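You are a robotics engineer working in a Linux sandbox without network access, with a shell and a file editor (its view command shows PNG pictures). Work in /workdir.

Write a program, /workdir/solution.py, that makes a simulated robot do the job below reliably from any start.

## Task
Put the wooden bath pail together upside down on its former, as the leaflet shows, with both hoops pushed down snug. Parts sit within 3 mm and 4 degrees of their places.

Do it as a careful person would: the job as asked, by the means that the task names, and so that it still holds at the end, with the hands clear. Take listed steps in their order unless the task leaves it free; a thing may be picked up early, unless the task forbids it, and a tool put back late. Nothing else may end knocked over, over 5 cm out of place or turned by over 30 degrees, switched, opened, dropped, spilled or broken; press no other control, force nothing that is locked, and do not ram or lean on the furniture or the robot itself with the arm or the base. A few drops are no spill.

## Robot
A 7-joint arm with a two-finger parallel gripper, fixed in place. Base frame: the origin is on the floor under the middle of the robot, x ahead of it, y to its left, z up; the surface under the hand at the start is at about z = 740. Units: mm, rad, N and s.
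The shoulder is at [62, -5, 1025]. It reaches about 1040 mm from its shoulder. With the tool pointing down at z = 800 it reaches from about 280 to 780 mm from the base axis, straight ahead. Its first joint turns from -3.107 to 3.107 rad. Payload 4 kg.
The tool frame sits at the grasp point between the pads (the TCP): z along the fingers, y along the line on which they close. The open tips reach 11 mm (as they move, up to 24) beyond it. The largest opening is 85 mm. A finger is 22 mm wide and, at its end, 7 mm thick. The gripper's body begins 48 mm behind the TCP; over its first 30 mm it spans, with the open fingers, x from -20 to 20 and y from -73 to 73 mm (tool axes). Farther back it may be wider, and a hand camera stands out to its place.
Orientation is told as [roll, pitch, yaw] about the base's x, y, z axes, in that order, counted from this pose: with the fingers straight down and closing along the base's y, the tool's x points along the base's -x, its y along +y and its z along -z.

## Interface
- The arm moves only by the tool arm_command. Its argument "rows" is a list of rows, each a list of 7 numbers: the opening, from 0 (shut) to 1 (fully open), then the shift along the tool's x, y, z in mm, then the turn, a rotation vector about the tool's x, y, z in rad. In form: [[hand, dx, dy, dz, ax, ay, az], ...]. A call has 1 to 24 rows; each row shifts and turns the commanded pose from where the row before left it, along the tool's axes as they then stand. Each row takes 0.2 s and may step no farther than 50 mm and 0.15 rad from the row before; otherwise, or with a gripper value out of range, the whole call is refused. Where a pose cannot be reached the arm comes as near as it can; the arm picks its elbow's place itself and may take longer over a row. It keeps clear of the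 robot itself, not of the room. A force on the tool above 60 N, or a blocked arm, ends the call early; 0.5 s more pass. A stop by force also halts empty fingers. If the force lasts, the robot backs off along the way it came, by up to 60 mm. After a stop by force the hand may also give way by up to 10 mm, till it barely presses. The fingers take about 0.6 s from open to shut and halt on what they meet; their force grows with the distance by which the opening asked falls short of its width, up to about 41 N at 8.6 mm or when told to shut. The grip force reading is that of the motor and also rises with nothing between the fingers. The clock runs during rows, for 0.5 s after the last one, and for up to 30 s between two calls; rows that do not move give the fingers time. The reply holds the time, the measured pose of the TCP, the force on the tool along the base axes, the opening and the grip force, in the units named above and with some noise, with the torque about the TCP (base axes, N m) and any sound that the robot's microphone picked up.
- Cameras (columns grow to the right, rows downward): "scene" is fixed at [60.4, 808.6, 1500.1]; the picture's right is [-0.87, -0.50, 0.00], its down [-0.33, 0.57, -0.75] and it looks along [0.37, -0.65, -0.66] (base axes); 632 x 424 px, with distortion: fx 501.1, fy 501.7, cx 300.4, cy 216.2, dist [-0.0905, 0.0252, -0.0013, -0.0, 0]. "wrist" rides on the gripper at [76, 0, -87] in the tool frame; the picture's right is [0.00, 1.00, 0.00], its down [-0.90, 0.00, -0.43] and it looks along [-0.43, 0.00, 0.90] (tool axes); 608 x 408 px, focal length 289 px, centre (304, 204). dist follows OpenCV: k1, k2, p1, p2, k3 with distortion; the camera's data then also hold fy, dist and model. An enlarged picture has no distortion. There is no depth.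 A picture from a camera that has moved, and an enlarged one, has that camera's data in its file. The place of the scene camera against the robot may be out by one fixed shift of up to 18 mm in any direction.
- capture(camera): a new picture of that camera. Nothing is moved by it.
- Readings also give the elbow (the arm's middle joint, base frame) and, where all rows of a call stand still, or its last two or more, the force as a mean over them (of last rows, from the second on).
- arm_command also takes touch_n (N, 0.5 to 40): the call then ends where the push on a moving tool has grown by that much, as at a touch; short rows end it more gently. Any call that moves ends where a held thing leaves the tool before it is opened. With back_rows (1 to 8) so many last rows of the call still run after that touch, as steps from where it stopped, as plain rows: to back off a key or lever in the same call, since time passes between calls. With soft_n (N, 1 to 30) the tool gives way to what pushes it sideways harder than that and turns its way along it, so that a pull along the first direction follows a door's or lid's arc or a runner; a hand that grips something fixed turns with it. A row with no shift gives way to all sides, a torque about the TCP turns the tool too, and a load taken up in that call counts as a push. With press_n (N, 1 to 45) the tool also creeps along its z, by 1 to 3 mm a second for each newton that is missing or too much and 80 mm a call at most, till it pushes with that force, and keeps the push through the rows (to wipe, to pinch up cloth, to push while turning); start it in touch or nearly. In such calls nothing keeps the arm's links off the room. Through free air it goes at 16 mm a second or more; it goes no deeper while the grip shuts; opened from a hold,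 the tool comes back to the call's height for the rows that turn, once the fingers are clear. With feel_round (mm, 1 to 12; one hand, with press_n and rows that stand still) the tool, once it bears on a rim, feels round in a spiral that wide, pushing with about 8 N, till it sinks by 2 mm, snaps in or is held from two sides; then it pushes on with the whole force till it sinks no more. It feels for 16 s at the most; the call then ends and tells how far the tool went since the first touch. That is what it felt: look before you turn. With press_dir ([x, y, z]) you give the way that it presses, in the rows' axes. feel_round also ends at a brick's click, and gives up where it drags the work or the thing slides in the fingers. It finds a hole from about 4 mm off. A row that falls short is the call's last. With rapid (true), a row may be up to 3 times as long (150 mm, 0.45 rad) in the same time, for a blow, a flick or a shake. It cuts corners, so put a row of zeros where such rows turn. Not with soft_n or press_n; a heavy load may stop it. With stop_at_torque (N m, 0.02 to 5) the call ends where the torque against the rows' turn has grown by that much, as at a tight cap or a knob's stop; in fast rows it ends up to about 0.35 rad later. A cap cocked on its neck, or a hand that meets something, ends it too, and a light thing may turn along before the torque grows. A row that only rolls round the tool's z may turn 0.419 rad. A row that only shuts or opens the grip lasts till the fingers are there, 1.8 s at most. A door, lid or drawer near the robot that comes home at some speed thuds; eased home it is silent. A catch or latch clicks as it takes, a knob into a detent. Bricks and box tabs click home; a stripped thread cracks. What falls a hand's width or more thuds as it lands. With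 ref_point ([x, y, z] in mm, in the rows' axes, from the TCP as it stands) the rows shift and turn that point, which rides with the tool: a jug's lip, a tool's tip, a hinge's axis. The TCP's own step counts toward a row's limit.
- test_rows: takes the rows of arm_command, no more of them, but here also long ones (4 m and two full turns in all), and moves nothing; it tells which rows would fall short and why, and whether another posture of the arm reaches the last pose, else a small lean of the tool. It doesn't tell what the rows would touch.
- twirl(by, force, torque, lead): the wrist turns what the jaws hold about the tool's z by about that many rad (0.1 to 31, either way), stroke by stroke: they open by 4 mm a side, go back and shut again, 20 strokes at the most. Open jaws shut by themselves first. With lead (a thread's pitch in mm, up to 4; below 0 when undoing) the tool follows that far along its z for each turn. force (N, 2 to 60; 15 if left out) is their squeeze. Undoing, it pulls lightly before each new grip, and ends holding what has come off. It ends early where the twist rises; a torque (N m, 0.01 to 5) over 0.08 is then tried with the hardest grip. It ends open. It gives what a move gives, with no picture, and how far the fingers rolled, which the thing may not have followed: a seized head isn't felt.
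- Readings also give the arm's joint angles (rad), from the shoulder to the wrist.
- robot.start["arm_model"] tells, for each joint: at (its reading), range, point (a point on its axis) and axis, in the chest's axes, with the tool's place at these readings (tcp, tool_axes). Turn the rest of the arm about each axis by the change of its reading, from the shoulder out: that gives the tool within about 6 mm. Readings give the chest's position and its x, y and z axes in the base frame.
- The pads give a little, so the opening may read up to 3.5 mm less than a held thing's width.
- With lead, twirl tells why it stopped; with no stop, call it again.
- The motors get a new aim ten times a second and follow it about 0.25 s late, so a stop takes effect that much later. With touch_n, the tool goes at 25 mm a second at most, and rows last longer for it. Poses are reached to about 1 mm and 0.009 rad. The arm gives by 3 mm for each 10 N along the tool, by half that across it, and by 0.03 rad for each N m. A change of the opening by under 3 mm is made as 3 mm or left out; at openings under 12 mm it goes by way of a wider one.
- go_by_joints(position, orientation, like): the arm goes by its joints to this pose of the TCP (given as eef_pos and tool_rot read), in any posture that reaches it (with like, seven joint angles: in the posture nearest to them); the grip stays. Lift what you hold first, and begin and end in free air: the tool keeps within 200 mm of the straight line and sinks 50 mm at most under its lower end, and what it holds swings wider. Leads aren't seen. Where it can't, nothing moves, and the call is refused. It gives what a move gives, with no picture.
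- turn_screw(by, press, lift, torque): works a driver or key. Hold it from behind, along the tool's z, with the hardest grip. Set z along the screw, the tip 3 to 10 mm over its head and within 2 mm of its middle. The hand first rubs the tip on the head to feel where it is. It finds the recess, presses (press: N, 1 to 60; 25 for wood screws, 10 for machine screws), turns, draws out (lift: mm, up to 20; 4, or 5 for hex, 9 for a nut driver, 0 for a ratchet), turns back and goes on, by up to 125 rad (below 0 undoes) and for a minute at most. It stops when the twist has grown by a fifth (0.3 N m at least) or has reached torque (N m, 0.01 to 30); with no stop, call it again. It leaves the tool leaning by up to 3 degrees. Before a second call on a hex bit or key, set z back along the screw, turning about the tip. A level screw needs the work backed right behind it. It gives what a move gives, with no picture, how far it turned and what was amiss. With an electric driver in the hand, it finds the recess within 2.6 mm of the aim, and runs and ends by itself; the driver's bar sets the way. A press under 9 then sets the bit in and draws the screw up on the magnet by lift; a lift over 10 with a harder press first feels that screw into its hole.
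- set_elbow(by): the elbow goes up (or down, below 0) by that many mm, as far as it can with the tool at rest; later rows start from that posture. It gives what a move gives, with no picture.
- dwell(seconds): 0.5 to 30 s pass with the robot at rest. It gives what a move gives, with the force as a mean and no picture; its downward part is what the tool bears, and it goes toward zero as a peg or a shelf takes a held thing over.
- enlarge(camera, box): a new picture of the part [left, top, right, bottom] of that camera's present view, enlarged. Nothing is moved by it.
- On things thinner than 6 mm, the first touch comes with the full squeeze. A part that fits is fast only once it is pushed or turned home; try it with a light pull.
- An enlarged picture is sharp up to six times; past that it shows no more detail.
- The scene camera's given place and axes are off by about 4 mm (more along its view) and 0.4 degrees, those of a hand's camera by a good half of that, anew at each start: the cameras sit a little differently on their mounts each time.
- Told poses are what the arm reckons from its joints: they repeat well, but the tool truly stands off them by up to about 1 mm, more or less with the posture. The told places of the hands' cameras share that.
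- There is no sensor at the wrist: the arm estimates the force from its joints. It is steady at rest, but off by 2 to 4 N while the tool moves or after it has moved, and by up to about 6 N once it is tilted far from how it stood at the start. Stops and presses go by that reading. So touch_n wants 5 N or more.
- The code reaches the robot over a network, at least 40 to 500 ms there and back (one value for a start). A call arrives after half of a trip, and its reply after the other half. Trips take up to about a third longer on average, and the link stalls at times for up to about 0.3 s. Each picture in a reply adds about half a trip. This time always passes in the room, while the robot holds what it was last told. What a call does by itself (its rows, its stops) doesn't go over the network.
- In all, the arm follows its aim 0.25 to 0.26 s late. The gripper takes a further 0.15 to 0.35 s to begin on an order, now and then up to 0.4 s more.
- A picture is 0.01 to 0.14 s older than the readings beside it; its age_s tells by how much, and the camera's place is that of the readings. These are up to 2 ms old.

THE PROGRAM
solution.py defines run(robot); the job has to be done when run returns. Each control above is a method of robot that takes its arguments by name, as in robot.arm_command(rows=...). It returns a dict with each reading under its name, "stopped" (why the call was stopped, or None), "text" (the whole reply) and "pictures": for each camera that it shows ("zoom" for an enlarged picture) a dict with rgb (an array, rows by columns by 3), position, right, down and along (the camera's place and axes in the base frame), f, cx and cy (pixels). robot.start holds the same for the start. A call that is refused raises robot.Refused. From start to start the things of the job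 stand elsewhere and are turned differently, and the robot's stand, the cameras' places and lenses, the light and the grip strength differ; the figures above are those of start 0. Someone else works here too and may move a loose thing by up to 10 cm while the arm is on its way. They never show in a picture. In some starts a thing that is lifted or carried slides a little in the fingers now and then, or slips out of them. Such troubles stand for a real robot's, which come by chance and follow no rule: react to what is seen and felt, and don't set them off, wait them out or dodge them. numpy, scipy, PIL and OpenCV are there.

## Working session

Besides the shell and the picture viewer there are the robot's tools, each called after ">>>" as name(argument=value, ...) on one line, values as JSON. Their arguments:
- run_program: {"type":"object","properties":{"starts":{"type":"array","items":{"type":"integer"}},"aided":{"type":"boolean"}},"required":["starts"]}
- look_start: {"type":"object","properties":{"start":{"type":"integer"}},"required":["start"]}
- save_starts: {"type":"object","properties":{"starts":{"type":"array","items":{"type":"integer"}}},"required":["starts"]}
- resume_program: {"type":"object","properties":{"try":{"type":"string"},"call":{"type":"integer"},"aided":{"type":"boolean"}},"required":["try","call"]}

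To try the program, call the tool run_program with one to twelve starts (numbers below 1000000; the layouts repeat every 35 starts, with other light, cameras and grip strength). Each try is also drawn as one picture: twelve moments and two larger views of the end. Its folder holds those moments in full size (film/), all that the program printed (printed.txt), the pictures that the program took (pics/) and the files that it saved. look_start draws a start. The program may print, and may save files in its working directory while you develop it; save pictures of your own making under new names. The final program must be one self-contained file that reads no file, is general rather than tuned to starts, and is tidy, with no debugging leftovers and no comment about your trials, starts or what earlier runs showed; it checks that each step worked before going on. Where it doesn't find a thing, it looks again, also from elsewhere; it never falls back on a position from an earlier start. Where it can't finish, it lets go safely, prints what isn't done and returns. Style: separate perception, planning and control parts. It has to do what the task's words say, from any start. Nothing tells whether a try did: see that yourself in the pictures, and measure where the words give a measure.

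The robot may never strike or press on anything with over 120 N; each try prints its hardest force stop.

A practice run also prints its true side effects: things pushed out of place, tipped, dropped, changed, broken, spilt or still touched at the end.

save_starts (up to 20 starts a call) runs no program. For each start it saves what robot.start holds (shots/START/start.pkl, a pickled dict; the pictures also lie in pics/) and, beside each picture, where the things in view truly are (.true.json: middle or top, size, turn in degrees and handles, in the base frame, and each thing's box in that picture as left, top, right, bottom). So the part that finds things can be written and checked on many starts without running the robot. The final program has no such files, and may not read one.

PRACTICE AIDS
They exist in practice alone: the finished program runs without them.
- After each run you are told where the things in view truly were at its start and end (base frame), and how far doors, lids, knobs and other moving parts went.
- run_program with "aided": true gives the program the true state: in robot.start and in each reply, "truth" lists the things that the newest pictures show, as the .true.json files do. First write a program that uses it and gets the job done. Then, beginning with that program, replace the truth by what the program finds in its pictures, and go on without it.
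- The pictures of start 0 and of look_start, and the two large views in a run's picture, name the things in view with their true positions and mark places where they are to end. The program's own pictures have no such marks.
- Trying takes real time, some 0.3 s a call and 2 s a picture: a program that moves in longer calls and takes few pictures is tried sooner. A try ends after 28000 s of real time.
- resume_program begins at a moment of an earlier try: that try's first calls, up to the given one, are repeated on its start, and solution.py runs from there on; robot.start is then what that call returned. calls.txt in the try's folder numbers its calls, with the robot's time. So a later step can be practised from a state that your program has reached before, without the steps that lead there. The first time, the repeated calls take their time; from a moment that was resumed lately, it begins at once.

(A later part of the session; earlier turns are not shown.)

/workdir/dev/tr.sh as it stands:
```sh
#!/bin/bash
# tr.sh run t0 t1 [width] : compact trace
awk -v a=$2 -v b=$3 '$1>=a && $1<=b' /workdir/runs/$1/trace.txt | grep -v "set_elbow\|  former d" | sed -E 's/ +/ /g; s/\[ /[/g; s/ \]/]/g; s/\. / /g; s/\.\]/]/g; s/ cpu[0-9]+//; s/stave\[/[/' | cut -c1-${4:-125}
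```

```bash
cd /workdir && grep -h "left the tool" runs/02[0-4]_*/trace.txt runs/01*/trace.txt 2>/dev/null | wc -l; for f in runs/0{1[5-9],2[0-4]}_*/trace.txt; do grep -H -B4 "left the tool" $f | grep -E "take open|STOP" | sed -E 's/runs\///; s/\/trace.txt[-:]/ /; s/arm_command stopped in//; s/: the held thing left the tool; the commanded pose is//; s/ +/ /g' | cut -c1-130; done; sed -n 1,80p src/b_kit.py
```

```text
60
016_start0 477 take open63 w52.0 cost1.8 z [-57. -4. -82.] at [ 7.8 -0. 14.8]
016_start0 486 STOP 225 row 6 [411.9, 311.7, 950.1] [0.7, 0.6, -1.3] 0.0
017_start0 328 take open61 w50.1 cost6.1 z [-23. 55. -81.] at [-22.3 -0. 52.7]
017_start0 334 STOP 158 row 6 [509.1, 420.2, 825.6] [-0.3, 0.3, -1.0] 46.7
018_start11 102 STOP 54 row 5 [604.9, 426.5, 770.5] [-1.6, 0.3, -2.2] 52.5
018_start11 229 STOP 118 row 5 [614.6, 425.5, 770.3] [-0.5, 0.5, -0.6] 52.1
018_start11 294 STOP 151 row 3 [607.8, 425.8, 785.4] [-2.4, -0.4, -2.0] 39.9
018_start11 539 STOP 277 row 5 [610.3, 419.7, 769.7] [-0.9, -0.1, -1.6] 51.4
018_start11 542 STOP 278 row 3 [610.6, 421.9, 785.6] [-1.7, -1.4, -2.5] 50.4
018_start11 564 STOP 291 row 5 [616.0, 420.2, 770.1] [-0.4, -1.0, -1.0] 51.1
018_start17 77 STOP 37 row 3 [565.6, 402.6, 785.1] [1.6, -0.8, -0.1] 36.8
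018_start17 113 STOP 53 row 21 [562.0, 411.1, 785.6] [1.2, -1.9, -0.3] 50.5
018_start17 470 STOP 211 row 3 [558.4, 390.1, 785.7] [1.1, -1.2, -0.2] 38.9
018_start20 303 STOP 158 row 3 [429.2, 125.2, 780.1] [-0.8, 1.3, -1.5] 60.0
018_start21 81 STOP 37 row 3 [432.3, 87.1, 784.9] [-0.2, -2.2, -1.3] 48.5
018_start21 276 STOP 132 row 5 [611.0, 365.5, 769.2] [-0.6, -1.8, -0.4] 52.1
018_start21 279 STOP 133 row 3 [610.5, 365.3, 782.5] [0.3, -0.2, -0.8] 50.4
018_start21 309 STOP 149 row 21 [607.6, 340.6, 784.8] [0.1, -2.7, -0.5] 56.4
018_start21 388 STOP 184 row 5 [433.2, 88.8, 769.5] [-0.9, -3.0, -3.0] 56.9
018_start21 390 STOP 185 row 3 [432.3, 88.5, 782.3] [-0.9, -1.5, -2.9] 48.7
018_start32 113 STOP 53 row 3 [568.5, 337.4, 787.8] [0.4, -1.0, -0.4] 42.8
018_start32 277 STOP 130 row 5 [571.5, 343.1, 769.5] [0.5, -0.4, 1.4] 51.7
018_start32 280 STOP 131 row 3 [571.0, 343.9, 785.7] [0.6, -1.2, 0.4] 59.7
018_start32 446 STOP 209 row 3 [569.1, 341.8, 785.6] [0.1, -1.2, 0.1] 48.8
018_start32 543 STOP 254 row 5 [567.0, 342.3, 769.9] [1.1, 0.4, 1.2] 51.7
018_start32 546 STOP 255 row 3 [567.6, 341.4, 786.0] [1.2, -1.1, -0.4] 50.4
018_start32 642 STOP 300 row 5 [564.8, 340.8, 770.1] [1.4, -0.4, 0.4] 51.7
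018_start32 645 STOP 301 row 3 [564.4, 342.8, 786.3] [1.2, -1.3, 0.7] 49.6
018_start5 229 STOP 127 row 7 [559.3, 433.7, 814.2] [0.2, -0.4, -1.1] 50.8
018_start7 92 STOP 44 row 3 [548.9, 469.6, 769.2] [-0.5, 1.1, -1.7] 51.9
018_start7 222 STOP 108 row 11 [548.3, 472.2, 808.5] [-0.9, 0.8, -1.4] 40.9
021_start10 509 take open62 w51.3 cost4.0 z [-16. -24. -96.] at [-19. 0. 22.2]
021_start10 514 STOP 305 row 5 [661.6, 184.7, 815.3] [0.7, -2.0, -2.2] 47.2
021_start5 247 take open30 w9.3 cost0.1 z [ -9. 0. -100.] at [-4.3 0. 64.4]
021_start5 252 STOP 149 row 6 [483.9, 372.5, 915.9] [0.1, -0.3, 0.6] 0.0
022_start19 363 take open30 w9.3 cost0.2 z [ -9. -1. -100.] at [-4.3 0. 64.4]
022_start19 368 STOP 204 row 6 [518.3, 425.3, 920.6] [-1.6, 1.4, -2.9] 0.0
022_start19 1333 STOP 730 row 5 [515.5, 382.7, 854.1] [0.1, -0.5, -1.0] 42.8
022_start19 1445 STOP 786 row 3 [574.8, 424.3, 834.7] [0.4, -0.3, -2.0] 46.4
022_start19 1542 STOP 833 row 5 [514.5, 465.1, 823.6] [1.5, -2.0, -0.3] 42.8
022_start19 1923 STOP 1025 row 5: the force on the tool changed by as much as was aske [526.9, 402.1, 861.5] [1.6, -1.0, -0.7] 49.
022_start19 1927 STOP 1028 row 4 [517.9, 401.5, 833.6] [-0.7, 0.4, 0.3] 46.4
022_start20 572 STOP 318 row 4 [531.8, 368.4, 810.9] [-0.7, 2.5, -0.1] 42.4
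022_start29 972 take open63 w52.0 cost0.5 z [ 84. 1. -55.] at [11. -0. 11.2]
022_start29 978 STOP 534 row 9 [396.7, 468.4, 945.7] [-1.0, -0.1, 1.2] 46.4
022_start29 1946 take open63 w52.0 cost0.6 z [ 84. 1. -53.] at [11. -0. 11.2]
022_start29 1951 STOP 1025 row 9 [399.1, 470.0, 946.2] [-1.0, -0.7, 1.4] 47.6
022_start29 3086 take open63 w52.0 cost1.0 z [ 74. 2. -68.] at [ 9.7 0. 13. ]
022_start29 3092 STOP 1613 row 7 [399.0, 470.4, 901.0] [-0.6, -0.8, 1.9] 48.0
022_start4 486 take open63 w52.0 cost1.7 z [ 25. -15. -96.] at [-16.7 0. 9.9]
022_start4 491 STOP 280 row 7 [642.3, 393.2, 856.8] [1.3, 1.2, -0.4] 48.0
022_start5 223 take open30 w9.3 cost0.2 z [ -9. 0. -100.] at [-4.3 0. 64.4]
022_start5 228 STOP 132 row 8 [423.9, 310.1, 958.8] [0.4, -0.4, -0.6] 0.0
022_start5 267 take open30 w9.3 cost0.3 z [ -9. 0. -100.] at [-4.3 0. 64.4]
022_start5 274 STOP 155 row 24 [646.7, 22.7, 999.8] [-0.5, -1.0, 0.9] 0.0
022_start5 607 take open63 w52.0 cost0.3 z [ 21. 35. -91.] at [15.9 -0. 13.9]
022_start5 612 STOP 334 row 9 [595.4, 267.0, 909.0] [0.1, 0.5, 1.4] 46.0
022_start5 1135 take open30 w9.3 cost0.2 z [ 8. -0. -100.] at [-4.3 0. 64.4]
022_start5 1140 STOP 596 row 7 [432.3, 311.6, 941.7] [1.2, -0.9, -0.6] 0.0
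023_start15 225 STOP 114 row 5 [746.1, 34.3, 917.0] [0.1, -1.8, 0.6] 0.0
023_start15 311 take open30 w9.3 cost0.1 z [ -9. -1. -100.] at [-4.3 0. 64.4]
023_start15 317 STOP 165 row 8 [519.3, 361.4, 958.4] [0.2, -0.5, -1.0] 0.0
023_start15 630 STOP 315 row 4 [725.5, 322.8, 770.6] [-0.7, -0.4, 2.0] 51.1
023_start15 633 STOP 316 row 4 [721.5, 320.2, 806.4] [-1.6, -1.1, -0.1] 47.5
023_start15 740 take open30 w9.3 cost0.2 z [ -9. -1. -100.] at [-4.3 0. 64.4]
023_start15 746 STOP 375 row 5 [511.9, 423.5, 901.9] [0.1, -1.7, -0.6] 0.0
023_start17 326 take open30 w9.3 cost0.2 z [ -9. 0. -100.] at [-4.3 0. 64.4]
023_start17 335 STOP 169 row 14 [571.6, 82.6, 999.6] [1.8, -0.9, -0.6] 0.0
023_start22 152 take open30 w9.3 cost0.4 z [ -10. 0. -100.] at [-4.3 0. 64.4]
023_start22 156 STOP 78 row 7 [488.6, 246.5, 951.7] [0.5, -0.9, -0.3] 0.0
023_start29 822 take open30 w9.3 cost0.2 z [ 12. 0. -99.] at [-4.3 0. 64.4]
023_start29 827 STOP 444 row 6 [417.2, 471.1, 915.0] [-1.3, 0.2, 0.7] 0.0
023_start5 664 take open30 w9.3 cost0.1 z [ 8. 0. -100.] at [-4.3 0. 64.4]
023_start5 669 STOP 372 row 5 [433.4, 436.5, 902.1] [0.9, 0.1, 1.4] 0.0
023_start5 746 take open22 w3.5 cost0.2 z [ 2. -8. -100.] at [ 22.5 -84.1 26.9]
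023_start5 751 STOP 417 row 9 [647.6, 186.0, 912.8] [1.4, 0.3, -1.5] 0.0
024_start17 371 take open30 w9.3 cost0.1 z [ -9. 0. -100.] at [-4.3 0. 64.4]
024_start17 377 STOP 198 row 8 [422.6, 372.8, 959.2] [0.7, -2.0, -0.1] 0.0
024_start29 349 take open62 w51.3 cost2.2 z [ -0. -6. -100.] at [11.4 0. 17.1]
024_start29 355 STOP 203 row 9 [624.3, 408.6, 909.0] [-0.5, -0.4, 0.2] 46.0
024_start29 541 STOP 295 row 4 [414.7, 472.1, 847.9] [-1.1, -0.6, 1.6] 47.6
024_start30 329 take open30 w9.3 cost0.2 z [ -9. 0. -100.] at [-4.3 0. 64.4]
024_start30 334 STOP 195 row 8 [522.3, 339.1, 964.8] [1.8, -1.2, -1.2] 0.0
024_start34 443 take open64 w52.6 cost4.5 z [ 21. -21. -96.] at [-17.3 0. -1.8]
024_start34 448 STOP 273 row 5 [506.6, 548.0, 808.6] [-2.8, 0.2, -2.1] 50.4


# =============================================================================================
# The kit of parts and the robot's hand
# =============================================================================================

TABLE_Z = 740.0
BOARD = 6.0                     # thickness of the boards that the parts lie on
SLOPE = np.tan(deg(5))          # of the former, the staves and the hoops
STAVES = 10
PITCH = 2 * np.pi / STAVES

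# The former's origin is in the middle of it, level with the floor of the groove for the staves.
FORMER_TOP, FORMER_FOOT = 80.0, 18.0
FORMER = Shape("former", [Round((0, FORMER_TOP), (80.35, 73.35)),
                          Round((-FORMER_FOOT, 5), (104.9, 104.9), (92.6, 92.6)),
                          Round((-FORMER_FOOT, 0), (93, 93))], step=7, foot=2)
BOTTOM_RADIUS = 73.2
BOTTOM = Shape("bottom", [Round((0, 10), (BOTTOM_RADIUS, 72.3))], step=6)
PEDESTAL_RADIUS, PEDESTAL_HEIGHT = 42.5, 40.0
PEDESTAL = Shape("pedestal", [Round((-PEDESTAL_HEIGHT, 0), (PEDESTAL_RADIUS, PEDESTAL_RADIUS))])

# A stave's x points out of the pail and its z to the narrow end; the pail's axis is at -STAVE_RADIUS.
STAVE_RADIUS = 79.3
STAVE_WALL = Round((-50, 50), (89.9, 81.15), (80.9, 72.15), deg(17.8), -STAVE_RADIUS)
STAVE = Shape("stave", [STAVE_WALL], step=4.6)
HELD_STAVE = Shape("stave", [STAVE_WALL], least=20)         # in the fingers, its short edges tell the most
PAIL = Shape("former", [*FORMER.solids[1:], Round((0, 100), STAVE_WALL.outer, STAVE_WALL.inner)], step=7, foot=2)
ALONG_STAVE, OUT_OF_STAVE = unit([-SLOPE, 0, 1]), unit([1, 0, SLOPE])

# A hoop's origin is level with its lower edge. HOOP_SEATS holds that edge's height on the former when snug.
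THIN_HOOP = Shape("thin hoop", [Round((0, 12), (91.0, 88.7), (87.35, 86.3))], step=6, foot=5)
BROAD_HOOP = Shape("broad hoop", [Round((0, 20), (87.0, 84.0), (83.35, 81.6))], step=6, foot=5)
HOOP_SEATS = {THIN_HOOP: 19.5, BROAD_HOOP: 63.5}
PAIL_RADIUS = 88.9              # at the foot of the staves, when a hoop has drawn them together

# The rack's origin is in the middle of its board's upper face. Staves lean on the tall rails.
TALL_RAILS, RAIL_WIDTH, RAIL_HEIGHT = (-128.0, -68.0), 8.0, 30.0
RACK = Shape("rack", [Box((-160, 160), (-165, 165), (-BOARD, 0))]
             + [Box((-157.5, 157.5), (y + off - RAIL_WIDTH / 2, y + off + RAIL_WIDTH / 2), (0, height))
                for y in TALL_RAILS for off, height in ((0, RAIL_HEIGHT), (-24.7, 12))], step=14, foot=-1)

RACK_PLACES = [Pose((x, y - 8.8, 50), rot(-np.pi / 2 * Z)) for y in TALL_RAILS for x in 63.0 * np.arange(-2, 3)]
TRAY = Shape("hoop board", [Box((-135, 135), (-165, 165), (-BOARD, 0))], step=14, foot=-1)

# The room behind the former, where the leaflet stands, is kept out of. Its origin is the former's.
BACKGROUND = Shape("background", [Box((225 + 22 * k, 700), (-330, 330), (-18, 25 + 50 * k)) for k in range(6)], step=50)
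COLUMN = Thing(Shape("robot", [Round((TABLE_Z, 1200), (110, 110))], step=50), Pose((60, 0, 0)))

TOOL_DOWN = np.diag([-1.0, 1.0, -1.0])
MAX_OPENING = 85.0
PAD_HALF_WIDTH = 11.0


def tip_reach(width):
    """How far the fingertips stand beyond the TCP at this opening."""
    return np.sqrt(57.5 ** 2 - (width / 2 - 5.5) ** 2) - 33.0


@lru_cache(maxsize=None)
def fingers(opening):
    """Pads, finger bones and linkage in the tool's frame."""
    gap, tip = opening / 2, tip_reach(opening)
    parts = [(PAD_HALF_WIDTH, 0, 7, 37.5, 0), (7.5, 7, 14, 40, 6), (19.5, 0, 20, 50, 37), (19.5, 4, 32, 66, 44)]
    boxes = [Box((-x, x), (side * (gap + inner), side * (gap + outer)), (tip - back, tip - front))
             for side in (-1, 1) for x, inner, outer, back, front in parts]
    span = 64 + 6 * opening / MAX_OPENING
    return Shape("fingers", boxes + [Box((-20, 20), (-span, span), (-95, tip - 86)),
                                     Box((-20, 20), (-42, 42), (-95, -50))])


@lru_cache(maxsize=None)
def hand_points(opening):
    """Points all over the fingers, the gripper, its camera and the wrist, in the tool's frame."""
    body = [Round((-135, -85), (40, 40)), Round((-360, -135), (47, 47)), Box((-53, -30), (-17, 17), (-121, -84)),
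            Box((64, 98), (-15, 15), (-135, -84)), Box((35, 80), (-45, 45), (-170, -135))]
    return np.vstack([solid.skin(4 if solid.high[2] > 0 else 12) for solid in fingers(opening).solids]
                     + [solid.skin(18) for solid in body])
```

View /workdir/runs/024_start17/film.png

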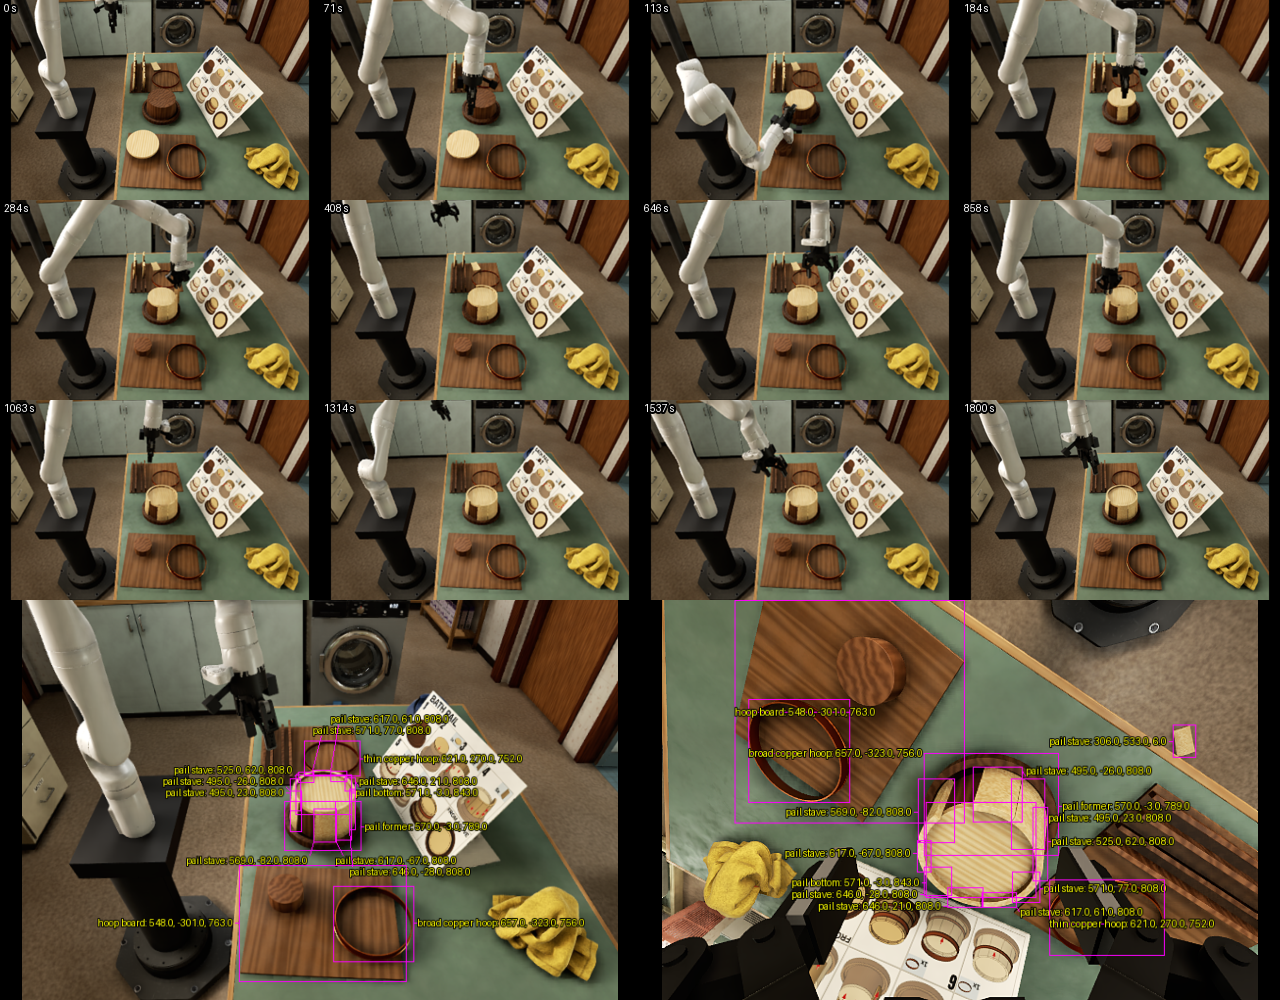

